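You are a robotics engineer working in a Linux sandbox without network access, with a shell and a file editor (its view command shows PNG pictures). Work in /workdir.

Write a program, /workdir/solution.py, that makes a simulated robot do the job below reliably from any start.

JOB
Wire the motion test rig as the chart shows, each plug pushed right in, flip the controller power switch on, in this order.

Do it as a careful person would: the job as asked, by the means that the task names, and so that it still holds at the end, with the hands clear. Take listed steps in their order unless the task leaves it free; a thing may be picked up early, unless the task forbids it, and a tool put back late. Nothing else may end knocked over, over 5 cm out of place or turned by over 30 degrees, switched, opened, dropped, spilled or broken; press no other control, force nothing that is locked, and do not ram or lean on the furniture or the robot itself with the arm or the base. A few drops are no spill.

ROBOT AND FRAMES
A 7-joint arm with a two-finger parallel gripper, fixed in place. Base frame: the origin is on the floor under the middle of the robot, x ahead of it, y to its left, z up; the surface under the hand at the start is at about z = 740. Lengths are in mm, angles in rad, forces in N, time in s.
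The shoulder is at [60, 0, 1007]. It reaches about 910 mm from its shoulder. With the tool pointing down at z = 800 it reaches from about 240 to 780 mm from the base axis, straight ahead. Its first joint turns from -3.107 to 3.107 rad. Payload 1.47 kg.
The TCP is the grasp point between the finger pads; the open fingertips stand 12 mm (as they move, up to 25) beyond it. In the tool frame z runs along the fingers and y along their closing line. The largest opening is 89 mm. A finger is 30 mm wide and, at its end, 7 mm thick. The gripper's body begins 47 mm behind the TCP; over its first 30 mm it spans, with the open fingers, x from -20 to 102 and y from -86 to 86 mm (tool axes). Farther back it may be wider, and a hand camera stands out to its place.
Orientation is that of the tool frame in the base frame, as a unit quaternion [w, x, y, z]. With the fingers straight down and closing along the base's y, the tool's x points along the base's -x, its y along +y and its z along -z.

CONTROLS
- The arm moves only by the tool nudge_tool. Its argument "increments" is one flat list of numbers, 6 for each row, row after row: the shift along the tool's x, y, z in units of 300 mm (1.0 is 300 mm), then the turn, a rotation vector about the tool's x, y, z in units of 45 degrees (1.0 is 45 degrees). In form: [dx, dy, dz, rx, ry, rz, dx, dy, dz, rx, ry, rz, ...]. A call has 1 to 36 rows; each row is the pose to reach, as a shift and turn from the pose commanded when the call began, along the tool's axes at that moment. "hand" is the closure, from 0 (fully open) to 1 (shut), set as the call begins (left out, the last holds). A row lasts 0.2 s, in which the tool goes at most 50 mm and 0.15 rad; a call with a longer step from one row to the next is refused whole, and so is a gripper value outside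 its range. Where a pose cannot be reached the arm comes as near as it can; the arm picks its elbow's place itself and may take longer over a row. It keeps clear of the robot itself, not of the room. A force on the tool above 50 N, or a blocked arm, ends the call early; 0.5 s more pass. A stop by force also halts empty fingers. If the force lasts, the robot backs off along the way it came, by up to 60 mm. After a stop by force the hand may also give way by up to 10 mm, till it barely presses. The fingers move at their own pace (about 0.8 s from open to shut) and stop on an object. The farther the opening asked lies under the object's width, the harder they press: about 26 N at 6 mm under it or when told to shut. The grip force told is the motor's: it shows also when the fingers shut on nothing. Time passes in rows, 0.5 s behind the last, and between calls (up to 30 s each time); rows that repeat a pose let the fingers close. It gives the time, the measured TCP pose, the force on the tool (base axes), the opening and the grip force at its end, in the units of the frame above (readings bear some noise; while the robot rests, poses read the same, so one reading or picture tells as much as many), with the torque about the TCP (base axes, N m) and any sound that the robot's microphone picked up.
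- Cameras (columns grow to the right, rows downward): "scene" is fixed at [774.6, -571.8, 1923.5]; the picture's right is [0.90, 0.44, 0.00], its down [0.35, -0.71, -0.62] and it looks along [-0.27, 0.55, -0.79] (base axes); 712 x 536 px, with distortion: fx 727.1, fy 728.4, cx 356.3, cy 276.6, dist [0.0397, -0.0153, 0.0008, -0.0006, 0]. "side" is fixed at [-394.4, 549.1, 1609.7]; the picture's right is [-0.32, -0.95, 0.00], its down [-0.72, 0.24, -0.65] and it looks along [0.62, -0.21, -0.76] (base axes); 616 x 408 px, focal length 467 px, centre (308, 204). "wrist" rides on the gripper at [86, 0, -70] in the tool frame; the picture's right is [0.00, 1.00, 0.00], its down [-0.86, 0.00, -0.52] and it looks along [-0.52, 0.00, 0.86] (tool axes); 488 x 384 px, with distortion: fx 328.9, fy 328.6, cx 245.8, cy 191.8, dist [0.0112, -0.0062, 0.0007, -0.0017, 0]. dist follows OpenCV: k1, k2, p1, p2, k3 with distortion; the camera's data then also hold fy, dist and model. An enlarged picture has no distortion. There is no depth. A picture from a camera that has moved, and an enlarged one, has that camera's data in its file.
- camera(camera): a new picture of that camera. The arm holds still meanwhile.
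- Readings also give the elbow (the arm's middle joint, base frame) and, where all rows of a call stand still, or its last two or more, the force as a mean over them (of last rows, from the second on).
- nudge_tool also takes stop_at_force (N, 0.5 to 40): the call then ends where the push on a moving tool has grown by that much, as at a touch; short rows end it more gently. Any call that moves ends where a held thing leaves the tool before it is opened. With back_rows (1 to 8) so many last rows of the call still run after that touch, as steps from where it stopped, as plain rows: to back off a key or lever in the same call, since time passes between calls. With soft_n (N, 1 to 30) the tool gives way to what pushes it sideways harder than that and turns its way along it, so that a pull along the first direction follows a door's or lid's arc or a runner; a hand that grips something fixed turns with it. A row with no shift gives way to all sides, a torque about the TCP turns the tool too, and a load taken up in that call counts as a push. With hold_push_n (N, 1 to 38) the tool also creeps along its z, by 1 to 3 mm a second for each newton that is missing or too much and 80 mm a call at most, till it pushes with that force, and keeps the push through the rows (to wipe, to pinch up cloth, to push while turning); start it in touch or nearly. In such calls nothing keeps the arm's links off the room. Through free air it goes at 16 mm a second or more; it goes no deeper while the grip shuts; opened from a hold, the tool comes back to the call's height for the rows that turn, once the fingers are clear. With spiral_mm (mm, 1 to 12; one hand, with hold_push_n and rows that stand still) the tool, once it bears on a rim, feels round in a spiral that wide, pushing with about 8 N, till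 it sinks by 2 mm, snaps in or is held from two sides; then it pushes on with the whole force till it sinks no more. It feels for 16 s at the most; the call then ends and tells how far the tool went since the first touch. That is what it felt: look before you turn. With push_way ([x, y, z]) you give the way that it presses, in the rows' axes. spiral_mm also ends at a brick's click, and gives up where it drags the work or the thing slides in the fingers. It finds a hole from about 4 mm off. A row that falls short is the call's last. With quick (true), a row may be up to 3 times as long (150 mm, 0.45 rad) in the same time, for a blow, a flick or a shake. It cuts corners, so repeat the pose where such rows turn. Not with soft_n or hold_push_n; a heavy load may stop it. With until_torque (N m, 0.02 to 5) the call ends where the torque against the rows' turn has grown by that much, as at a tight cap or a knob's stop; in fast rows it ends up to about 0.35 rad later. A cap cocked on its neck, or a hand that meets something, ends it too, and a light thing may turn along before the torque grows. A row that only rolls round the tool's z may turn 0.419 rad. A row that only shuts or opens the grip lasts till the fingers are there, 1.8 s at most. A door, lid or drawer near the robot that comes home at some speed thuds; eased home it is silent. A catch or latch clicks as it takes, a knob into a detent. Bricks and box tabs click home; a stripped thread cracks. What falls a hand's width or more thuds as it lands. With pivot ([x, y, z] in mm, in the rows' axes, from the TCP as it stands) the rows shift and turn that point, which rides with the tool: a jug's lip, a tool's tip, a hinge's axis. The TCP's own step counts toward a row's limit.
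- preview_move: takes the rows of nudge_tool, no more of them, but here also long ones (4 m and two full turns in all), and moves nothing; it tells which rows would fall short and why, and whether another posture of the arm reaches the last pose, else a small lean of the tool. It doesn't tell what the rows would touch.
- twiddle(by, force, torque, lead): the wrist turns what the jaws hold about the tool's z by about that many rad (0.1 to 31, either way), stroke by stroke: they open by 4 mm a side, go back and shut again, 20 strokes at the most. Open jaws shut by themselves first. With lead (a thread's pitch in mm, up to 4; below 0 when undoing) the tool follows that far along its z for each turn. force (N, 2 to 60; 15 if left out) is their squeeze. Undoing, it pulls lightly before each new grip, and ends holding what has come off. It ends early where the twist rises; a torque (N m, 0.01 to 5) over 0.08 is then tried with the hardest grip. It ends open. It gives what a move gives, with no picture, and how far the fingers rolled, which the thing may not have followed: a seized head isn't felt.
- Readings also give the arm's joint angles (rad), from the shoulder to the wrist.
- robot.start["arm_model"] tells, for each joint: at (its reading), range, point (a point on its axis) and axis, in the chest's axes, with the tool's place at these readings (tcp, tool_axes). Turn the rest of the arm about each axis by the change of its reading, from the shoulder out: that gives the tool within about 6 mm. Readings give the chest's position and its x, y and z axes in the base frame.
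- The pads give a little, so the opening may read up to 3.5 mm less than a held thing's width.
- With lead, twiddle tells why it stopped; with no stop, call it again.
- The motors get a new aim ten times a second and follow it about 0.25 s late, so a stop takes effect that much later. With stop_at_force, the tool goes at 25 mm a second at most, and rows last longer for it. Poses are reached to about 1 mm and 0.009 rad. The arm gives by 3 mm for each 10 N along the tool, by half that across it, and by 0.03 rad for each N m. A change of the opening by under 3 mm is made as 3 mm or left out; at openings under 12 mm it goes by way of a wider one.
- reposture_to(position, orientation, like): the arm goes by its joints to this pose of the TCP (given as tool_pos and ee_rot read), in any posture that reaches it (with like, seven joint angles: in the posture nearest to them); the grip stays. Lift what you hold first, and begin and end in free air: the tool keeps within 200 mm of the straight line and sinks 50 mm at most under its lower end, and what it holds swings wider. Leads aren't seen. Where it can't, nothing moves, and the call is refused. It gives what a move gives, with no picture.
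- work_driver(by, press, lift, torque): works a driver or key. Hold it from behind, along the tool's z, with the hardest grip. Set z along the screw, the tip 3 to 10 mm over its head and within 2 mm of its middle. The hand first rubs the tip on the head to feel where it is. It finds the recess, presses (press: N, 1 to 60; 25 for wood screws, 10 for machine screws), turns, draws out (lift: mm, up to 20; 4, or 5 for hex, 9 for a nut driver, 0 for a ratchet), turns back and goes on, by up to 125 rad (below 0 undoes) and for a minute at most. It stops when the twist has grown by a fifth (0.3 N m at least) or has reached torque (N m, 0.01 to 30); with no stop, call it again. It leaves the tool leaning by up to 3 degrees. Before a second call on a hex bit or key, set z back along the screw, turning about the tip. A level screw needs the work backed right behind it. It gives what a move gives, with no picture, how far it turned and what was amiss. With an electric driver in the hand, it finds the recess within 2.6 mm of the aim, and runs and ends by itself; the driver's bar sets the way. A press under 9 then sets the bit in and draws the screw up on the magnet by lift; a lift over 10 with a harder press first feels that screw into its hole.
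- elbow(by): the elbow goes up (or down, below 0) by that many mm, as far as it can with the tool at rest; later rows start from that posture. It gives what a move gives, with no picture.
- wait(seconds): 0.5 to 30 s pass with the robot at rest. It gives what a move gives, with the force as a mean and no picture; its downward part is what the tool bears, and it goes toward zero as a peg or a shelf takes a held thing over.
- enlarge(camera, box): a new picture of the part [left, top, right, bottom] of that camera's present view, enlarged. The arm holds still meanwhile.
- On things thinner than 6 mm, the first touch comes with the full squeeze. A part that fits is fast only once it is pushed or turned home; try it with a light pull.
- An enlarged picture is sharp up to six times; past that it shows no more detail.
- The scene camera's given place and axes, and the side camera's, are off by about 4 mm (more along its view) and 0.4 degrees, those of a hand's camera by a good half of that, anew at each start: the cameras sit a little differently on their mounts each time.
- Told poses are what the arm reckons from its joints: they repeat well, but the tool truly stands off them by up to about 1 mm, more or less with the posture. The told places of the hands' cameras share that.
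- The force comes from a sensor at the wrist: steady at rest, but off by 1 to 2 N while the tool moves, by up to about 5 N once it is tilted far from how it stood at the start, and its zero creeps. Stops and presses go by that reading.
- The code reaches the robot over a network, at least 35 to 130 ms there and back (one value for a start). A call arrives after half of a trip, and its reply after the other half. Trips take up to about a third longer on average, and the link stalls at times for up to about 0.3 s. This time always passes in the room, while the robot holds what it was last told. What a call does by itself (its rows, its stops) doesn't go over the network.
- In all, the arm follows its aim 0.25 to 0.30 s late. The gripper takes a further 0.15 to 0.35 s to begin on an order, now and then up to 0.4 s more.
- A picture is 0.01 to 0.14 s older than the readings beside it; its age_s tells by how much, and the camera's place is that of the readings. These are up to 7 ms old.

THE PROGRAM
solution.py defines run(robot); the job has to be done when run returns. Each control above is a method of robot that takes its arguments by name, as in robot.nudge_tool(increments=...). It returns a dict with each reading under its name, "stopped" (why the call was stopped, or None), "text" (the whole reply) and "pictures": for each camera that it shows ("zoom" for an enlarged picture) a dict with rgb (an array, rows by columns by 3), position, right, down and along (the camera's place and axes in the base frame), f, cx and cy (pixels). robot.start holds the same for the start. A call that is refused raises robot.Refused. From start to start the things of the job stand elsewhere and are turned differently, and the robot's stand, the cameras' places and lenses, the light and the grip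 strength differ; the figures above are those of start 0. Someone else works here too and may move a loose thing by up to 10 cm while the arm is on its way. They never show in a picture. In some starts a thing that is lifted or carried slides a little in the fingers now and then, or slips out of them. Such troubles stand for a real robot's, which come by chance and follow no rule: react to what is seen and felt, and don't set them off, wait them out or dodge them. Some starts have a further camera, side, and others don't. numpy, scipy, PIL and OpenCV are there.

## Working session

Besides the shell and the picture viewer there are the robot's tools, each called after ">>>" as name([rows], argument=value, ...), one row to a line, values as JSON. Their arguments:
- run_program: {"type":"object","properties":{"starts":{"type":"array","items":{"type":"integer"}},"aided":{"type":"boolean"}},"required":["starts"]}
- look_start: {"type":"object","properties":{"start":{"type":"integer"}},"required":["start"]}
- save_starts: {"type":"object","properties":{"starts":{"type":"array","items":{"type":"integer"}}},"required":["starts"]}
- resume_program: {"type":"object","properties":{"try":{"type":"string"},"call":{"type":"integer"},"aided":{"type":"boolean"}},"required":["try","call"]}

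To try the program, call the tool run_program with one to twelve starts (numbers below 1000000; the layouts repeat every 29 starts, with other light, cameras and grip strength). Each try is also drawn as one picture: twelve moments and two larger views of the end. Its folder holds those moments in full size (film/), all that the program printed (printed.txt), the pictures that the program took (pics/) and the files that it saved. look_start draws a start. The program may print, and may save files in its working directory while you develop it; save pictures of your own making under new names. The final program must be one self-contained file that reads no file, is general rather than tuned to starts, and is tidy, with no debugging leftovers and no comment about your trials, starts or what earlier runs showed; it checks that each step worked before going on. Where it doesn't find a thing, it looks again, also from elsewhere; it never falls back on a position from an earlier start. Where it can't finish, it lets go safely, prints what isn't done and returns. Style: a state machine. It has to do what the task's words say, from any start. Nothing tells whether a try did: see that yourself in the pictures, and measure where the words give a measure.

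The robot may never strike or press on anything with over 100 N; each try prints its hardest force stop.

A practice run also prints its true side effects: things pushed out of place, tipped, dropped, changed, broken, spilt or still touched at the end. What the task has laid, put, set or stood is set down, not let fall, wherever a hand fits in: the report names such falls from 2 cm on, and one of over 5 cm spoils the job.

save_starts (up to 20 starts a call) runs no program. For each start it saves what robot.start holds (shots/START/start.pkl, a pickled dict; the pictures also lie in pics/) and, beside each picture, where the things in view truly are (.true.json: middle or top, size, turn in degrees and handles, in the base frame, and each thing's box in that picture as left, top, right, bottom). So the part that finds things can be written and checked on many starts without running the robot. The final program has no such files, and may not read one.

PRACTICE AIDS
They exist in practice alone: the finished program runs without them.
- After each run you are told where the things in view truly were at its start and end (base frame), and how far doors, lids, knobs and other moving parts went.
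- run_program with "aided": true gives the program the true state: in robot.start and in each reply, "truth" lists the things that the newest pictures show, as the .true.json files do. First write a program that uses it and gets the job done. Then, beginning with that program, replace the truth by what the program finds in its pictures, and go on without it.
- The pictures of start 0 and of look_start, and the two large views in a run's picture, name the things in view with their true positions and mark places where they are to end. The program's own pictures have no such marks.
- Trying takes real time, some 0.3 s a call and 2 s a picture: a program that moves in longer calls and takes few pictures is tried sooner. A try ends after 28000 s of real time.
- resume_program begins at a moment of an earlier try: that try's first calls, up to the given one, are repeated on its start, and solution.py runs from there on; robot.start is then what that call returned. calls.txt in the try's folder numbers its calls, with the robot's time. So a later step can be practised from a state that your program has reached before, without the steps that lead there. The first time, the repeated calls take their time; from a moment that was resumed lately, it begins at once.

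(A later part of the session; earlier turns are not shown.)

```bash
cd /workdir; cat src/50_plugs.py
```

```text
# ------------------------------------------------------------------- plugs

@dataclass
class Plug:
    """A plug lying on the table."""
    colour: str
    face: np.ndarray
    heading: float
    score: float = 1.0

    @property
    def middle(self):
        return self.face - level(self.heading) * PLUG_LENGTH / 2

    def local(self, points):
        return (points - self.face) @ turn(UP, self.heading)


@functools.lru_cache(maxsize=None)
def plug_corners(colour):
    """The corners of what shows in the plug's colour: a square tip hides the
    lower front, and white shows only where the light falls."""
    half = np.array([PLUG_LENGTH, PLUG_WIDTH[colour], PLUG_HEIGHT]) / 2
    return np.array([(half - PLUG_CHAMFER * (1 - keep)) * (x, y, z) - [half[0], 0, 0]
                     for x, y, z in itertools.product((-1, 1), repeat=3) for keep in np.eye(3)
                     if z > 0 or not (colour == "white" or (colour in SQUARE_TIPPED and x > 0 and keep[0]))])


def plug_outline(view, colour, face, axes, count=40):
    """Points of the body that make its outline in this picture, their pixels,
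    and the outward normals there."""
    corners = face + plug_corners(colour) @ axes.T
    px = view.project(corners)
    ring = ConvexHull(px).vertices
    ring = np.r_[ring, ring[0]]
    sides = np.diff(px[ring], axis=0)
    lengths = np.linalg.norm(sides, axis=1)
    run = np.r_[0, np.cumsum(lengths)]
    at = (np.arange(count) + 0.5) / count * run[-1]
    points = np.column_stack([np.interp(at, run, corners[ring, k]) for k in range(3)])
    normals = (sides[:, ::-1] * [1, -1] / lengths[:, None])[np.searchsorted(run, at) - 1]
    return points, view.project(points), normals


def values_at(image, px):
    px = np.asarray(px, np.float32)
    flat = px.reshape(-1, px.shape[-2], 2)
    return cv2.remap(image, flat[..., 0], flat[..., 1], cv2.INTER_LINEAR).reshape(px.shape[:-1] + image.shape[2:])


def plug_likeness(view, mask, colour, face, axes, shifts):
    """How well the colour mask shows a plug with its sleeve and no cord at its
    tip, for each shift in pixels."""
    points, px, normals = plug_outline(view, colour, face, axes)
    scale = view.focal[0] / ((face - view.origin) @ view.axes[2])
    local = (points - face) @ axes
    clear = (local[:, 0] > 4 - PLUG_LENGTH) | (np.abs(local[:, 1]) > 6)

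    def mean(pixels):
        return values_at(mask, pixels + shifts[:, None]).mean(1)

    def on_axis(*xs):
        return view.project(face + np.array([(x, y, 0) for x in xs for y in (-1.8, 0, 1.8)]) @ axes.T)

    body = np.minimum(mean(px - 2.2 * scale * normals), mean(on_axis(-6, -12, -18)))
    around = mean((px + 2.6 * scale * normals)[clear])
    rear = -PLUG_LENGTH - SLEEVE_LENGTH
    return body - around + 0.4 * (mean(on_axis(rear + 3, rear, rear - 2)) - mean(on_axis(6, 9, 12, 17)))


def fit_outline(view, mask, colour, face, heading):
    """Shift and turn the plug so that its outline meets the mask's edge."""
    for reach in (3.0, 1.5, 1.2):
        axes = turn(UP, heading)
        points, px, normals = plug_outline(view, colour, face, axes, 64)
        scale = view.focal[0] / ((face - view.origin) @ view.axes[2])
        offset, slope = strongest_rise(mask, px, -normals, max(reach * scale, 1.5))
        weight = np.clip(slope / max(np.percentile(slope, 70), 1e-3), 0, 1) ** 2
        middle = face - axes[:, 0] * PLUG_LENGTH / 2
        ways = [axes[:, 0], axes[:, 1], np.cross(UP, points - middle) / 10]
        design = np.column_stack([((view.project(points + way) - px) * normals).sum(1)
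                                  for way in ways] + [np.full(len(px), scale)]) / scale
        fit = least_squares(lambda x: np.r_[weight * (design @ x + offset / scale), 0.1 * x],
                            np.zeros(4), loss="cauchy", f_scale=0.4).x
        heading += fit[2] / 10
        face = middle + axes[:, :2] @ fit[:2] + level(heading) * PLUG_LENGTH / 2
    return face, heading


def plugs_in(view, maps, colour, hidden):
    """Plugs of this colour lying on the table, outside the hidden pixels."""
    mask = np.where(hidden, 0, maps[colour]).astype(np.float32)
    ground = view.on_level(view.size / 2, LYING_Z)
    scale = view.focal[0] / np.linalg.norm(ground - view.origin)
    thick = cv2.GaussianBlur(mask, (0, 0), 4.5 * scale)
    peaks = np.argwhere((thick > 0.45) & (thick == cv2.dilate(thick, np.ones((int(8 * scale) * 2 + 1,) * 2))))
    ring = np.array([r * level(a) for r in (26, 34) for a in np.arange(0, 6.28, 0.3)])
    found = []
    for row, column in sorted(peaks, key=lambda p: -thick[p[0], p[1]])[:12]:
        middle = view.on_level([column, row], LYING_Z)
        around = (middle + ring)[view.shows(middle + ring)]
        if len(around) < 20 or values_at(maps["table"], view.project(around)).mean() < 0.25:
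            continue
        step = view.focal[0] / ((middle - view.origin) @ view.axes[2])
        shifts = np.array(list(itertools.product(np.arange(-6, 6.1, 1.5) * step, repeat=2)))
        headings = np.arange(0, 2 * np.pi, np.pi / 16)
        scores = np.array([plug_likeness(view, mask, colour, middle + level(h) * PLUG_LENGTH / 2, turn(UP, h), shifts)
                           for h in headings])
        h, s = np.unravel_index(scores.argmax(), scores.shape)
        if scores[h, s] < 0.55:
            continue
        face = view.on_level([column, row] + shifts[s], LYING_Z) + level(headings[h]) * PLUG_LENGTH / 2
        face, heading = fit_outline(view, mask, colour, face, headings[h])
        score = plug_likeness(view, mask, colour, face, turn(UP, heading), np.zeros((1, 2)))[0]
        if score > 0.6 and view.shows(face - np.outer([-3, 34], level(heading)), 2).all():
            found.append(Plug(colour, face, wrap(heading), score))
    return found


def distinct(plugs):
    kept = []
    for plug in sorted(plugs, key=lambda p: -p.score):
        if all(np.linalg.norm(plug.middle - other.middle) > 13 for other in kept):
            kept.append(plug)
    return kept


def plug_edges(colour):
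    """Points on those of the plug's edges that show from ahead and above,
    and the edges' directions."""
    c, top, lines = PLUG_CHAMFER, PLUG_HEIGHT / 2, []
    length, half_width, half_height = TIPS[colour]
    for s in (-1, 1):
        y, side, tip = s * (PLUG_WIDTH[colour] / 2 - c), s * PLUG_WIDTH[colour] / 2, s * half_width
        lines += [([-PLUG_LENGTH, 0, top - c], [-PLUG_LENGTH, y, top - c], 7), ([-c, 0, top], [-c, y, top], 6),
                  ([0, 0, top - c], [0, y, top - c], 6), ([c - PLUG_LENGTH, y, top], [-c, y, top], 12),
                  ([-c, y, top], [-c, side, top - c], 2), ([0, y, top - c], [-c, side, top - c], 2),
                  ([-c, side, top - c], [-c, side, c - top], 4)]
        if colour in SQUARE_TIPPED:
            end = length - 3
            lines += [([2, tip, half_height], [end, tip, half_height], 6),
                      ([end, 0, half_height], [end, tip, half_height], 6)]
        else:
            lines += [([0, y, c - top], [-c, side, c - top], 2), ([0, tip + s, c - top], [0, y, c - top], 3),
                      ([length / 2, tip, 0], [length - 2, tip, 0], 5)]
    points = np.vstack([np.linspace(a, b, 2 * n + 1)[1::2] for a, b, n in lines])
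    return points, np.vstack([np.tile(unit(np.subtract(b, a)), (n, 1)) for a, b, n in lines])


@dataclass
class Hold:
    """How a plug sits in the hand: its face in the tool frame, and the tool's
    pitch and roll that make it level."""
    face: np.ndarray
    pitch: float
    roll: float = 0.0

    def pose(self, face, heading):
        axes = tool_axes(heading, self.pitch, self.roll)
        return face - axes @ self.face, axes


def fit_held(view, colour, guess):
    """How the plug sits in the hand, searched around the guess, and how plainly
    its edges show there (0 to 1).  A plug that is gripped askew holds the jaws apart."""
    position, axes = view.tool
    points, along = plug_edges(colour)
    pivot = np.array([-PLUG_LENGTH / 2, 0, 0])
    middle = guess.face + pivot @ tool_axes(0, guess.pitch)
    ray = unit((middle - CAMERA_AT) * [1, 0, 1])
    ways = np.array([np.cross(ray, [0, 1, 0]), ray, [0, 1, 0]])
    shade = np.log(view.rgb.astype(np.float32) + 12)
    skew = (view.opening - PLUG_WIDTH[colour]) / 8

    def slopes(blur):
        smooth = cv2.GaussianBlur(shade, (0, 0), blur)
        return np.dstack([np.gradient(smooth, axis=1), np.gradient(smooth, axis=0)]) * blur

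    def merit(field_, shifts, pitch, roll):
        """The edges' contrast; the plug seldom moves along the line of sight without moving across it too."""
        rot = axes @ tool_axes(0, pitch, roll).T
        world = position + axes @ middle + (points - pivot) @ rot.T
        _, normals = pixel_normals(view, world, along @ rot.T, along @ rot.T)
        g = values_at(field_, view.project(world + (shifts @ ways @ axes.T)[:, None]))
        across = np.linalg.norm(g[..., :3] * normals[:, :1] + g[..., 3:] * normals[:, 1:], axis=-1)
        moved = 1.5 + np.abs(shifts[:, 0]) + 8 * abs(pitch - guess.pitch)
        return (across / (across + 0.05)).mean(1) - 0.012 * (shifts[:, 1] / moved) ** 2 - 0.003 * moved

    coarse, fine = slopes(2.5), slopes(1.3)
    shifts = np.array(list(itertools.product(np.arange(-9, 9, 0.33), (-6, -3, 0, 3, 6), np.arange(-2.4, 2.5, 0.4))))
    tilts = list(itertools.product(guess.pitch + np.arange(-0.6, 0.61, 0.04), (-skew, skew) if skew > 0.04 else (0.0,)))
    grid = np.array([merit(coarse, shifts, *tilt) for tilt in tilts])
    fits = []
    for k in np.argsort(-grid.max(1))[:6]:
        start = np.r_[shifts[grid[k].argmax()], tilts[k]]
        simplex = np.vstack([start, start + np.diag([0.2, 1.0, 0.2, 0.02, 0.02])])
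        fits.append(minimize(lambda x: -merit(fine, x[None, :3], *x[3:])[0], start, method="Nelder-Mead",
                             options={"initial_simplex": simplex, "xatol": 0.005, "fatol": 1e-4}))
    best = min(fits, key=lambda fit: fit.fun)
    return Hold(middle + best.x[:3] @ ways - pivot @ tool_axes(0, *best.x[3:]), *best.x[3:]), -best.fun
```

```bash
cd /workdir; head -c 29000 src/80_job.py
```

```text
# ----------------------------------------------------------- state machine

SURVEY_Z = TABLE_Z + 360.0
MAX_PICKS, MAX_FAILURES = 36, 7


class Job:
    """Each state is a method that returns the next state, or None at the end."""

    def __init__(self, robot):
        self.robot, self.arm = robot, Arm(robot)
        self.kin = self.arm.kin
        self.rig = self.table = None
        self.filled = []            # sockets with their plug pushed home
        self.tries = Counter()      # of each step
        self.failures = Counter()   # at each socket
        self.mirages = []           # places where a closer look showed no plug
        self.slides = {socket: [] for socket in SOCKET_COLOUR}    # those made for each socket's plug
        self.misfits = [np.zeros(3)]    # of the sockets as felt, against the rig as now reckoned
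        self.socket = self.plug = self.grasp = self.hold = None
        self.switched = False

    def again(self, step, limit):
        self.tries[step] += 1
        return self.tries[step] <= limit

    @property
    def ahead(self):
        return level(self.rig.heading)

    def reach_upright(self, position, axes):
        """Travel high up to this pose, arriving with the elbow upright."""
        arm, joints = self.arm, self.kin.posture(position, axes)
        if joints is not None and abs(arm.joints[2]) > 0.8:
            if arm.position[2] < SURVEY_Z - 40:
                arm.travel(at_height(arm.position, TRAVEL_Z), arm.axes)
                arm.travel(position, axes)
            arm.reposture(position, axes, joints)
        return arm.travel(position, axes)

    def overview(self, places):
        """Pictures of the table in front of the rig, from these places (u, v)."""
        views, axes = [], tool_axes(self.rig.heading, 0.35)
        for u, v in places:
            go = self.reach_upright if abs(u) < 150 else self.arm.travel
            go(self.rig.world([u, v, SURVEY_Z]), axes)
            views.append(self.arm.look())
        return views

    # ------------------------------------------------------------- the rig

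    def find_rig(self):
        views = [View(picture) for picture in self.robot.start["pictures"].values()]
        self.rig = locate_rig(views)
        for azimuth in self.kin.azimuth(self.arm.position) + np.array([0, 0.6, 1.2, -0.6, -1.2]):
            if self.rig is None:
                self.arm.travel(at_height(self.kin.shoulder + 400 * level(azimuth), SURVEY_Z), tool_axes(azimuth, 0.7))
                views.append(self.arm.look())
                self.rig = locate_rig(views)
        return self.finish if self.rig is None else self.measure_sockets

    def measure_sockets(self):
        arm, rough = self.arm, self.rig
        arm.set_opening(FULL_OPENING)
        views = self.overview([(50, -165), (-200, -165)])
        for u in np.array([-170, -20, 130, 280]) + 35 * self.tries["sockets"]:
            position = rough.world([u, -120, TRAVEL_Z])
            facing = rough.heading + min(0, wrap(self.kin.azimuth(position) - 0.15 - rough.heading))
            arm.travel(position, tool_axes(facing + np.pi, -0.15))
            views.append(arm.look())
        if not arm.mount.any():
            arm.mount = fit_mount(views)
            views = [arm.remount(view) for view in views]
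        rig = measure_rig(views[2:], rough)
        if rig is not None:
            rig.sockets = {**rough.sockets, **rig.sockets}
            self.rig = rig
        if len(self.rig.sockets) == len(SOCKET_COLOUR):
            return self.survey
        return self.measure_sockets if self.again("sockets", 3) else self.finish

    # ---------------------------------------------------------- the choice

    def survey(self):
        if len(self.filled) == len(SOCKET_COLOUR):
            return self.inspect
        if not self.again("pick", MAX_PICKS):
            return self.finish
        self.arm.travel(at_height(self.arm.position, max(self.arm.position[2], TRAVEL_Z)), self.arm.axes)
        self.arm.set_opening(FULL_OPENING)
        places = [(-290, -140), (50, -165), (390, -135)]
        if self.rig.local(self.arm.position)[0] > 50:
            places.reverse()
        self.table = Table(self.overview(places), self.rig, self.filled, self.mirages)
        return self.choose

    def choose(self):
        pairs, options = pairings(self.table), []
        forecast = Forecast(self.table, pairs)
        for plug, socket in pairs:
            if self.failures[socket] < MAX_FAILURES:
                grasp = self.way_to_take(plug, socket)
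                cost = (1.5 if grasp is None else 0.15 * grasp.cost) + 1.5 * self.failures[socket]
                options.append((cost + forecast.cost(socket, forecast.filled), socket, plug))
        if not options:
            return self.survey if self.again("survey", 3) else self.finish
        _, self.socket, self.plug = min(options, key=lambda option: option[0])
        return self.aim

    def way_to_take(self, plug, socket):
        if plug.score < 0.8:
            return None
        return plan_grasp(self.kin, self.table, plug, socket, boldness=len(self.slides[socket]) % 4)

    def failed(self):
        self.failures[self.socket] += 1
        return self.survey

    def hover(self, plug):
        """Put the camera over a plug."""
        for pitch in (0.0, 0.2, 0.4):
            position = at_height(plug.middle - level(plug.heading) * (10 + 150 * pitch), TRAVEL_Z)
            axes = tool_axes(plug.heading, pitch)
            if self.kin.posture(position, axes) is not None:
                return self.arm.travel(position, axes)
        azimuth = self.kin.azimuth(plug.middle)
        return self.arm.travel(at_height(plug.middle - 150 * level(azimuth), TRAVEL_Z), tool_axes(azimuth, 0.7))

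    def aim(self):
        """Look at the chosen plug from close by, and settle how to take it."""
        for look in range(3):
            guess = self.plug
            if not self.hover(guess):
                break
            view = self.arm.look_closely(guess.middle, 1.7) if guess.score else self.arm.look()
            near = Table([view], self.rig, self.filled)
            plug = min(near.plugs_of(guess.colour), key=lambda p: np.linalg.norm(p.middle - guess.middle), default=None)
            moved = np.inf if plug is None else np.linalg.norm(plug.middle - guess.middle)
            if moved > 120 and not look:
                self.mirages.append(guess.middle)
                return self.failed() if guess.score > 0.95 else self.slide
            if look and (moved > 25 or plug.score < min(guess.score, 0.8)):
                break
            near.fill_in(self.table, view, without=guess)
            self.table, self.plug = near, plug
            if plug.score > 0.8 and guess.score and moved < 25 and abs(wrap(plug.heading - guess.heading)) < 0.6:
                self.grasp = self.way_to_take(plug, self.socket)
                return self.slide if self.grasp is None else self.grip
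        return self.slide

    # ------------------------------------------------------------ handling

    def approach(self, grasp):
        """Bring the fingers to just over their place; True if they got there."""
        arm, position = self.arm, grasp.position
        arm.set_opening(grasp.opening)
        return (arm.travel(position + grasp.upward * (TRAVEL_Z - position[2]), grasp.axes)
                and arm.move(position + 24 * grasp.upward, step=12, stop_at_force=8) and arm.settle())

    def descend(self, grasp):
        """Bring the open fingers down round a plug; True if they got there."""
        arm, position = self.arm, grasp.position
        if not self.approach(grasp):
            return False
        if not arm.move(position, step=4, stop_at_force=3.5):
            arm.move(arm.position + 0.6 * grasp.upward)
        return (arm.position - position) @ grasp.upward < max(1.5, 6.5 - grasp.lift)

    def withdraw(self, upward=UP):
        self.arm.move(self.arm.position + 25 * upward, step=8)
        self.arm.move(self.arm.position + upward * (TRAVEL_Z - self.arm.position[2]), step=25)

    def holding(self):
        return -2.5 < self.arm.opening - PLUG_WIDTH[self.plug.colour] < 3.2

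    def grip(self):
        arm, grasp = self.arm, self.grasp
        if self.descend(grasp):
            arm.set_opening(0)
            if self.holding():
                self.hold = hold_of(grasp, arm.measured()[0])
                return self.lift
            missed = arm.opening < 8
            arm.set_opening(grasp.opening)
            if missed:
                self.withdraw(grasp.upward)
                return self.failed()
        self.withdraw(grasp.upward)
        return self.slide

    def held_face(self):
        return self.arm.position + self.arm.axes @ self.hold.face

    def lift(self):
        """Raise the plug and bring it clear of the rig, with the hand upright."""
        face, heading = self.held_face() + 14 * self.grasp.upward, self.plug.heading
        u, v, _ = self.rig.local(face)
        clear = self.rig.world([u, min(v, CARRY_V), TABLE_Z + 28])
        path = [(self.arm.position + 14 * self.grasp.upward, self.arm.axes), self.hold.pose(clear, heading)]
        if not self.arm.follow(path, step=10, stop_at_force=7) or not self.holding():
            return self.let_go
        return self.carry if can_insert(self.kin, self.rig, self.socket, self.hold) else self.lay_aside

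    def carry(self):
        arm, rig = self.arm, self.rig
        u = rig.u_of(self.socket)
        raised = arm.position + UP * (CARRY_Z - self.held_face()[2])
        if not (arm.move(raised, step=10, stop_at_force=7)
                and arm.follow(arm.arc(*self.hold.pose(rig.world([u, CARRY_V, CARRY_Z]), rig.heading))
                               + [self.hold.pose(rig.world([u, -55, CARRY_Z]), rig.heading)],
                               step=15, swing=0.1, stop_at_force=7)):
            return self.let_go
        self.tries["push"] = 0
        return self.check_hold

    def see_hold(self):
        """Update how the plug sits in the hand; False if it does not show there."""
        view = self.arm.look_closely(self.held_face() - 4 * self.arm.axes[:, 0], 3.0)
        hold, plainness = fit_held(view, self.plug.colour, self.hold)
        if plainness < (0.45 if abs(hold.pitch - self.hold.pitch) < 0.1 else 0.55):
            return False
        self.hold = Hold(hold.face, hold.pitch if abs(hold.pitch - self.hold.pitch) > 0.03 else self.hold.pitch,
                         hold.roll if abs(hold.roll) > 0.04 and self.plug.colour in SQUARE_TIPPED else 0.0)
        return True

    def check_hold(self):
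        if not self.holding():
            return self.let_go
        self.plug = Plug(self.plug.colour, at_height(self.held_face(), LYING_Z), self.rig.heading)
        if self.see_hold() and can_insert(self.kin, self.rig, self.socket, self.hold):
            return self.insert
        self.failures[self.socket] += 1
        return self.lay_aside

    def push_home(self):
        """Press along the socket's axis, giving way sideways, and ease off again."""
        self.arm.press(self.ahead, 38, 11, soft_n=3)
        self.arm.press(self.ahead, 2, 7, soft_n=3)

    def gap(self):
        return (self.rig.sockets[self.socket] - self.held_face()) @ self.ahead

    def insert(self):
        """Push the plug in till it is heard to snap; after a miss, feel round for the hole."""
        arm, tip, snaps = self.arm, TIPS[self.plug.colour][0], self.arm.snaps
        aside = (0, 0, 2, -2)[self.tries["push"]] * self.rig.axes[0]
        home, axes = self.hold.pose(self.rig.sockets[self.socket] + aside, self.rig.heading)
        before = home - (tip + 7) * self.ahead
        if (arm.follow([(before - 6 * self.ahead + 10 * UP, axes), (before, axes)], step=8, stop_at_force=7)
                and arm.settle() and self.holding()):
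            arm.move(home, step=2, stop_at_force=4)
            if self.tries["push"]:
                arm.press(self.ahead, 34, 3, spiral_mm=5)
            if not self.tries["push"] or (arm.snaps == snaps and self.gap() < tip - 2):
                self.push_home()
            if arm.snaps > snaps:
                self.learn_rig()
                return self.release
        return self.back_off

    def back_off(self):
        """Draw the plug back from a socket that it did not snap into."""
        arm, rig = self.arm, self.rig
        arm.move(arm.position - max(25 - self.gap(), 3) * self.ahead, step=5, stop_at_force=38)
        if arm.opening < 9:
            return self.release    # it stayed in the socket: the inspection will tell how far
        if not arm.move(*self.hold.pose(rig.world([rig.u_of(self.socket), -55, CARRY_Z]), rig.heading),
                        step=8, stop_at_force=8):
            return self.let_go
        if self.again("push", 3):
            return self.check_hold
        self.failures[self.socket] += 1
        return self.lay_aside

    def learn_rig(self):
        """Shift the rig to where its sockets have been felt to be."""
        self.misfits.append(at_height(self.held_face() - self.rig.sockets[self.socket], 0))
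        shift = np.median(self.misfits, 0)
        self.rig, self.misfits = self.rig.shifted(shift), [misfit - shift for misfit in self.misfits]

    def release(self):
        self.arm.set_opening(24)
        self.withdraw()
        self.filled.append(self.socket)
        print(f"{self.plug.colour} plug is in {self.socket}")
        return self.survey

    # ------------------------------------------------------------ recovery

    def put_down(self):
        """Lower the hand till the plug or the fingers meet the table, and open."""
        arm = self.arm
        if arm.opening > 8:
            drop = (arm.position + hand_points(26) @ arm.axes.T)[:, 2].min() - TABLE_Z - 1
            arm.move(arm.position - UP * drop, step=4, stop_at_force=3.5)
        arm.set_opening(26)
        self.withdraw()

    def let_go(self):
        """The plug slipped out or its cord is caught."""
        self.put_down()
        return self.failed()

    def lay_aside(self):
        """Lay the held plug where it can be taken better."""
        arm = self.arm
        spot = free_spot(self.kin, self.table, self.plug, self.hold, self.socket)
        over = at_height(spot.face, self.held_face()[2])
        arm.follow(arm.arc(*self.hold.pose(over, spot.heading)), step=15, swing=0.1, stop_at_force=7)
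        self.put_down()
        return self.survey

    def slide(self):
        """Bear on a plug that cannot be taken, or on its cord, and slide it out into the open."""
        arm, plan = self.arm, plan_slide(self.kin, self.table, self.plug, self.socket, self.slides[self.socket])
        if plan is None:
            return self.failed()
        self.slides[self.socket].append(plan)
        press, shift = plan
        if not self.approach(press) or arm.move(press.position, step=2, stop_at_force=2.5):
            self.withdraw()
            return self.failed()
        arm.move(arm.position - 2.2 * UP)
        arm.move(arm.position + shift, step=6, stop_at_force=6)
        self.withdraw()
        self.failures[self.socket] += 0.3
        return self.survey

    # ------------------------------------------------------------- the end

    def inspect(self):
        """See from above that every plug still sits as far in as the others."""
        arm, rig, gaps = self.arm, self.rig, {}
        arm.set_opening(26)
        for socket in sorted(self.filled, key=rig.u_of):
            if abs(rig.local(arm.position) - [rig.u_of(socket), -82, TRAVEL_Z]).max() > 50:
                arm.travel(rig.world([rig.u_of(socket) + 40, -82, TRAVEL_Z]), tool_axes(rig.heading, 0.35))
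            gaps[socket] = gap_at_socket(arm.look_closely(rig.sockets[socket] - 18 * self.ahead, 4.0), rig, socket)
        self.filled = [socket for socket in self.filled if gaps[socket] is not None]
        if len(self.filled) < len(SOCKET_COLOUR):
            return self.survey
        self.socket = max(gaps, key=gaps.get)
        gap = gaps[self.socket] - np.median(list(gaps.values()))
        if gap < 1.5:
            return self.flip_switch
        self.plug = Plug(SOCKET_COLOUR[self.socket], rig.sockets[self.socket] - gap * self.ahead, rig.heading)
        if self.again("reseat", 3):
            return self.reseat
        self.filled.remove(self.socket)
        return self.finish

    def reseat(self):
        """Take a plug that stands out of its socket and push it home."""
        arm = self.arm
        grasp = Grasp(self.plug, 0.22, 0.0, 24, 6, SOCKET_Z - TABLE_Z - 8)
        if self.descend(grasp):
            arm.set_opening(0)
            if self.holding():
                self.push_home()
            arm.set_opening(24)
        self.withdraw()
        return self.inspect

    def flip_switch(self):
        """Push the lever over with a finger's inner face, then feel that it stays there."""
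        arm, rig = self.arm, self.rig

        def place(v, height=101):
            return rig.world([0, v, TABLE_Z + height])

        arm.travel(at_height(arm.position, TRAVEL_Z), arm.axes)
        arm.set_opening(44)
        if (arm.travel(place(25, TRAVEL_Z - TABLE_Z), tool_axes(rig.heading - np.pi / 2))
                and arm.move(place(25), step=10, stop_at_force=5)):
            arm.move(place(53), step=2, stop_at_force=38)
            arm.move(place(38), step=5)
            touched = not arm.move(place(60), step=1.5, stop_at_force=3)
            self.switched = touched and rig.local(arm.position)[1] > 49
            arm.move(place(40), step=5)
        self.withdraw()
        return self.flip_switch if not self.switched and self.again("switch", 2) else self.finish

    def finish(self):
        if self.rig is not None:
            self.arm.travel(self.rig.world([50, -165, SURVEY_Z - 100]), tool_axes(self.rig.heading, 0.35))
        for socket, colour in SOCKET_COLOUR.items():
            if socket not in self.filled:
                print(f"not done: {colour} plug into {socket}")
        print("the controller is switched on" if self.switched else "not done: power switch")
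        return None


def run(robot):
    job = Job(robot)
    state = job.find_rig
    while state is not None:
        state = state()
```

```bash
cd /workdir; cat src/30_vision.py src/60_table.py
```

```text
# ------------------------------------------------------------------ vision

def table_colour(view):
    """The table's brown as this picture renders it."""
    px = view.rgb[::3, ::3].reshape(-1, 3).astype(np.float32) + 1
    red, blue = np.log(px[:, 0] / px[:, 1]), np.log(px[:, 2] / px[:, 1])
    brown = (red > 0.1) & (red < 0.45) & (blue < -0.16) & (blue > -0.55) & (px[:, 1] > 45)
    return np.median(px[brown], 0) if brown.sum() > 200 else np.array([125.0, 100.0, 76.0])


def colour_maps(view):
    """For each colour, how far each pixel has it: 0 for the table, 1 for a plug."""
    rgb = cv2.GaussianBlur(view.rgb.astype(np.float32), (0, 0), 0.6) + 3
    ratio = np.log(rgb / (table_colour(view) + 3)).astype(np.float32)
    a, b, light = ratio[..., 0] - ratio[..., 1], ratio[..., 2] - ratio[..., 1], ratio.max(-1)

    def ramp(x, low, high):
        return np.clip((x - low) / (high - low), 0, 1)

    lit = ramp(light, -1.1, -0.8)
    return {
        "red": ramp(a, 0.15, 0.6) * ramp(a - b, 0.05, 0.3) * ramp(b, -0.5, -0.3) * lit,
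        "green": ramp(-a, 0.3, 0.7) * ramp(b, 0.15, 0.0) * lit,
        "blue": ramp(b - a, 0.55, 1.1) * ramp(b, 0.2, 0.4) * ramp(-a, 0.15, 0.35) * lit,
        "yellow": ramp(-b, 0.15, 0.6) * ramp(np.abs(a), 0.4, 0.25) * ramp(light, -0.6, -0.3),
        "white": (ramp(ratio[..., 2], 0.25, 0.7) * ramp(ratio[..., 0], -0.05, 0.2) * ramp(-a, 0.03, 0.09)
                  * ramp(np.hypot(a + 0.17, b - 0.2), 0.3, 0.2)),
        "purple": ramp(b, 0.4, 0.7) * ramp(a, -0.1, 0.05) * lit,
        "table": ramp(np.hypot(a, b), 0.16, 0.09) * ramp(light, -0.9, -0.6) * ramp(light, 0.5, 0.35),
    }


def pixel_normals(view, points, along, outward):
    """Where edge points show, and unit vectors across their edges."""
    px = view.project(points)
    tangent = view.project(points + along) - px
    normals = tangent[:, ::-1] * [1, -1] / np.linalg.norm(tangent, axis=1, keepdims=True)
    flip = np.sign(((view.project(points + outward) - px) * normals).sum(1, keepdims=True))
    return px, normals * np.where(flip == 0, 1, flip)


def strongest_rise(image, px, normals, reach):
    """Distance along each normal to where the image rises fastest, and that slope."""
    steps = np.arange(-reach, reach + 0.01, 0.25)
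    line = (px[:, None] + steps[:, None] * normals[:, None]).astype(np.float32)
    profile = cv2.remap(image, line[..., 0], line[..., 1], cv2.INTER_CUBIC, borderMode=cv2.BORDER_REPLICATE)
    slope = ndimage.gaussian_filter1d(profile, 3.0, axis=1, order=1, mode="nearest") * 4
    best, rows = np.clip(slope.argmax(1), 1, len(steps) - 2), np.arange(len(px))
    before, peak, after = (slope[rows, best + k] for k in (-1, 0, 1))
    shift = np.clip(0.5 * (before - after) / np.minimum(before - 2 * peak + after, -1e-9), -1, 1)
    return steps[best] + 0.25 * shift, peak


def finger_outline(opening):
    """Points on the outline of the fully open fingers, with the directions
    along and out of their edges, in the tool frame."""
    edges = []
    for s in (-1, 1):
        inner, outer = s * opening / 2, s * (opening / 2 + 7.35)
        for start, end, out in (
                ([10, inner, 11.7], [-10, inner, 11.7], [0, -s, 0]),
                ([-14.85, inner, 7], [-14.85, inner, -10], [0, -s, 0]),
                ([15, outer, 8], [15, outer, -1], [0, s, 0]),
                ([14.7, inner + 3.5 * s, 11.5], [14.7, inner + 6 * s, 11.5], [1, 0, 1])):
            edges += [(p, unit(np.subtract(end, start)), out) for p in np.linspace(start, end, 12)]
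    return [np.array(column, float) for column in zip(*edges)]


def fit_mount(views):
    """The wrist camera's true place on the hand, from the open fingers in these pictures."""
    view = views[0]
    image = np.max([v.rgb.astype(np.float32).mean(-1) for v in views], 0)
    position, axes = view.tool
    points, along, outward = (x @ axes.T for x in finger_outline(view.opening))
    camera = position + axes @ CAMERA_AT

    def apparent(mount):
        spin = Rotation.from_rotvec(axes @ mount[3:]).as_matrix()
        return (position + points - camera - axes @ mount[:3]) @ spin + camera

    mount = np.zeros(6)
    for reach in (18, 5, 3):
        px, normals = pixel_normals(view, apparent(mount), along, outward)
        offset, slope = strongest_rise(image, px, normals, reach)
        seen, weight = px + offset[:, None] * normals, np.clip(slope / 12, 0, 1) ** 2

        def residuals(m):
            misfit = ((view.project(apparent(m)) - seen) * normals).sum(1)
            return np.r_[weight * misfit, m[:3] / 6, m[3:] / 0.004]

        mount = least_squares(residuals, mount, loss="soft_l1", f_scale=0.5, x_scale=[1] * 3 + [0.01] * 3).x
    return mount



# ------------------------------------------------------------------- table

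# The rig's solid parts: u from, u to, v from, v to, height over the table.
BLOCKS = np.array([
    (-260, 372, 0, 85, 67),                                  # housings
    (-116, -60, 3, 62, 82), (-180, -146, 10, 50, 82),        # fan, end stop
    (-245, -221, 14, 46, 122), (-10, 10, 12, 48, 90),        # probe, switch
    (231, 277, 7, 55, 108), (319, 365, 7, 55, 108),          # motors
    (245, 263, 20, 42, 126), (333, 351, 20, 42, 126),        # their shafts
    (-220, 380, 110, 400, 270),                              # chart
], float)
CORD_RADIUS = 2.5
CORD_Z = TABLE_Z + CORD_RADIUS
CORD_DROP = ((32, 60, 90, 120, 145), TABLE_Z + np.array([38, 35, 24, 11, 2.5]))    # z by distance from a socket
TRACE_STEP = 6.0
PAD_HALF, PAD_THICKNESS, FINGER_REACH = 15.0, 7.0, 25.3


def corners_of(blocks):
    return (np.column_stack([blocks[:, 0], blocks[:, 2], np.full(len(blocks), TABLE_Z - 50)]),
            np.column_stack([blocks[:, 1], blocks[:, 3], TABLE_Z + blocks[:, 4]]))


def gap_to(blocks, points):
    """How far the nearest of the points stays from the blocks."""
    low, high = corners_of(blocks)
    return np.maximum(low - points[:, None], points[:, None] - high).max(-1).min()


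@functools.lru_cache(maxsize=None)
def hand_points(opening):
    """Points on the outside of the hand, in the tool frame."""
    points = []
    for z in np.r_[np.arange(FINGER_REACH, -72, -4), 17]:
        outer = np.interp(-z, [-17.1, -17, 22, 37, 47], [PAD_THICKNESS, 14.5, 17, 37, 51])
        spread = np.interp(-z, [22, 47], [opening / 2, 7 + opening / 4])
        depth = PAD_HALF if z > -18 else 20
        points += [(x, s * (spread + y), z) for x in np.linspace(-depth, depth, 5)
                   for y in (0, outer / 2, outer) for s in (-1, 1)]
    points += [(s * x, y, z) for x, z in ((25, -48), (32, -62), (38, -76), (55, -86), (55, -120))
               for y in np.linspace(-51, 51, 11) for s in (-1, 1)]
    points += [(x, y, -62) for x in np.linspace(38, 109, 9) for y in (-20, -7, 7, 20)]
    return np.array(points)


def hidden_in(view, rig, blocks):
    """The pixels in which the fingers or the blocks hide the table."""
    rays, origin = view.pixel_rays()[::2, ::2] @ rig.axes.T, rig.local(view.origin)
    hidden = np.zeros(rays.shape[:2], bool)
    for low, high in zip(*corners_of(blocks)):
        low[2] = TABLE_Z + (high[2] - TABLE_Z - 18) * (high[1] <= 0)    # plugs in sockets overhang
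        ends = (np.array([low - 1, high + 1]) - origin)[:, None, None] / (rays + 1e-9)
        hidden |= np.maximum(ends.min(0).max(-1), 0) < ends.max(0).min(-1)
    hidden = cv2.resize(hidden.astype(np.uint8), tuple(map(int, view.size)), interpolation=cv2.INTER_NEAREST)
    position, axes = view.tool
    reach = np.interp(view.opening, [26, 49, 89], [FINGER_REACH, 23, 12.3])
    for s in (-1, 1):
        finger = np.array([(x, s * (view.opening / 2 + y), z) for x in (-PAD_HALF, PAD_HALF)
                           for y, z in ((0, reach), (8, reach), (15, reach - 8), (0, -30), (40, -30))])
        cv2.fillConvexPoly(hidden, cv2.convexHull(view.project(position + finger @ axes.T).astype(np.int32)), 1)
    return hidden > 0


class Table:
    """The loose plugs and the cords, as some pictures show them."""

    def __init__(self, views, rig, filled, mirages=()):
        self.rig, self.filled = rig, list(filled)
        self.blocks = np.vstack([BLOCKS] + [(u - 8, u + 8, -PLUG_LENGTH - SLEEVE_LENGTH, 0, 46)
                                            for u in map(rig.u_of, filled)])
        seen = [(view, colour_maps(view), hidden_in(view, rig, self.blocks)) for view in views]
        self.plugs = distinct(
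            plug for view, maps, hidden in seen for colour in CHART for plug in plugs_in(view, maps, colour, hidden)
            if plug.score > 0.95 or all(np.linalg.norm(plug.middle - place) > 15 for place in mirages))
        self.plugs = [plug for colour in CHART for plug in self.plugs_of(colour)[:len(self.open_sockets(colour))]]
        self.cords = {}
        for colour in CHART:
            points = np.vstack([self.cord_in(*picture, colour) for picture in seen])
            self.cords[colour] = points[np.unique(np.round(points[:, :2] / 2), axis=0, return_index=True)[1]]

    def cord_in(self, view, maps, hidden, colour):
        """Where this colour's pixels are: on the table, on the way down from a socket, or on a plug."""
        near_table = cv2.blur(maps["table"], (2 * int(view.focal[0] / 40) + 1,) * 2) > 0.12
        pixels = np.argwhere((maps[colour] > 0.55) & near_table & ~hidden)[:, ::-1]
        rays = view.rays(pixels)

        def at(z):
            return view.origin + rays * (z - view.origin[2]) / np.minimum(rays[:, 2:], -1e-3)

        points, keep = at(CORD_Z), np.ones(len(rays), bool)
        for socket in set(dict(CHART[colour])).intersection(self.filled):
            hanging, mouth = at(CORD_Z), self.rig.sockets[socket]
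            for _ in range(8):
                run = np.linalg.norm((hanging - mouth)[:, :2], axis=1, keepdims=True)
                hanging = (hanging + at(np.interp(run, *CORD_DROP))) / 2
            u, v, _ = self.rig.axes @ (hanging - mouth).T
            below = (abs(u) < -0.6 * v) & (hanging[:, 2] > points[:, 2])
            points[below] = hanging[below]
        for plug in self.plugs:
            length, half_width, half_height = TIPS[plug.colour]
            x, y, _ = plug.local(at(LYING_Z + half_height / 2)).T
            if plug.colour == colour:
                keep &= (abs(x + PLUG_LENGTH / 2) > PLUG_LENGTH / 2 + 8) | (abs(y) > 12)
            elif colour == "white":    # the metal tips look white too
                keep &= (abs(x - length / 2) > length / 2 + 3) | (abs(y) > half_width + 2)
            on_top = at(CORD_Z + PLUG_HEIGHT)
            x, y, _ = plug.local(on_top).T
            across = (abs(x + PLUG_LENGTH / 2) < PLUG_LENGTH / 2) & (abs(y) < 6.5)
            points[across] = on_top[across]
        return points[keep]

    def fill_in(self, wider, view, without):
        """Add what a wider look has shown beyond this table's one picture."""
        self.plugs += [plug for plug in wider.plugs if plug is not without
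                       and all(np.linalg.norm(plug.middle - other.middle) > 13 for other in self.plugs)]
        for colour, points in wider.cords.items():
            self.cords[colour] = np.vstack([self.cords[colour], points[~view.shows(points)]])

    def open_sockets(self, colour):
        """This lead's empty sockets, from right to left."""
        return [name for name, _ in sorted(CHART[colour], key=lambda end: end[1]) if name not in self.filled]

    def plugs_of(self, colour):
        return [plug for plug in self.plugs if plug.colour == colour]

    def clearance(self, position, axes, opening, ignore=None):
        """How far the hand stays from the rig and from the plugs."""
        points = position + hand_points(opening) @ axes.T
        gaps = [gap_to(self.blocks, self.rig.local(points)) - 2]
        for plug in self.plugs:
            if plug is not ignore and np.linalg.norm(plug.middle - position) < 100:
                block = np.array([[-PLUG_LENGTH - SLEEVE_LENGTH, TIPS[plug.colour][0], -7.5, 7.5, PLUG_HEIGHT]])
                gaps.append(gap_to(block, plug.local(points) + LYING_Z * UP))
        return min(gaps)

    def cords_at(self, frame, along, across, skip=None, raised=False):
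        """The area of cord on both sides of a frame's axis, within these ranges."""
        count = 0
        for colour, points in self.cords.items():
            if colour != skip:
                x, y, z = frame.local(points).T
                count += ((x > along[0]) & (x < along[1]) & (abs(y) > across[0]) & (abs(y) < across[1])
                          & ((z > 2) | (not raised))).sum()
        return 4 * count

    def trace(self, plug):
        """Places along the plug's cord to its far end, each heading toward the plug."""
        points = self.cords[plug.colour][:, :2]
        points = points[(distance_matrix(points, points) < 6).sum(1) >= 8]
        start = plug.face - level(plug.heading) * (PLUG_LENGTH + SLEEVE_LENGTH) if plug.score > 0.9 else plug.middle
        nodes = np.vstack([start[:2], points])
        gaps = distance_matrix(nodes, nodes)
        effort, before = dijkstra(np.where(gaps < 40, gaps * (1 + gaps / 12), 0), indices=0, return_predecessors=True)
        path = [np.argmax(np.where(np.isfinite(effort), effort, 0))]
        while path[0]:
            path.insert(0, before[path[0]])
        run = np.r_[0, np.cumsum(gaps[path[:-1], path[1:]])]
        line = np.column_stack([np.interp(np.arange(0, run[-1], TRACE_STEP), run, nodes[path, k]) for k in (0, 1)])
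        places = []
        for behind, here, beyond in zip(line, line[2:], line[4:]):
            near = points[np.linalg.norm(points - here, axis=1) < 6]
            places.append(Plug(plug.colour, at_height(near.mean(0) if len(near) else here, LYING_Z),
                               np.arctan2(*(behind - beyond)[::-1]), float(len(near) > 0)))
        return places


def gap_at_socket(view, rig, socket):
    """How far the plug stands out of this socket, or None if it is not there."""
    colour, mouth, axes = SOCKET_COLOUR[socket], rig.sockets[socket], turn(UP, rig.heading)
    mask = np.where(hidden_in(view, rig, BLOCKS[:1]), 0, colour_maps(view)[colour]).astype(np.float32)
    x, y = np.meshgrid(np.arange(-48, -6, 0.25), np.arange(-14, 14.1, 0.25))
    top = view.sample(mask, mouth + np.stack([x, y, np.full_like(x, PLUG_HEIGHT / 2 - PLUG_CHAMFER)], -1) @ axes.T)
    body = 0.25 * (top > 0.5).sum(0) > 10.5    # wider than the sleeve
    steps = np.cumsum(body[::-1] - 0.5)[::-1]
    if steps.max() < 4:
        return None
    return -x[0, steps.argmax()] - PLUG_LENGTH
```

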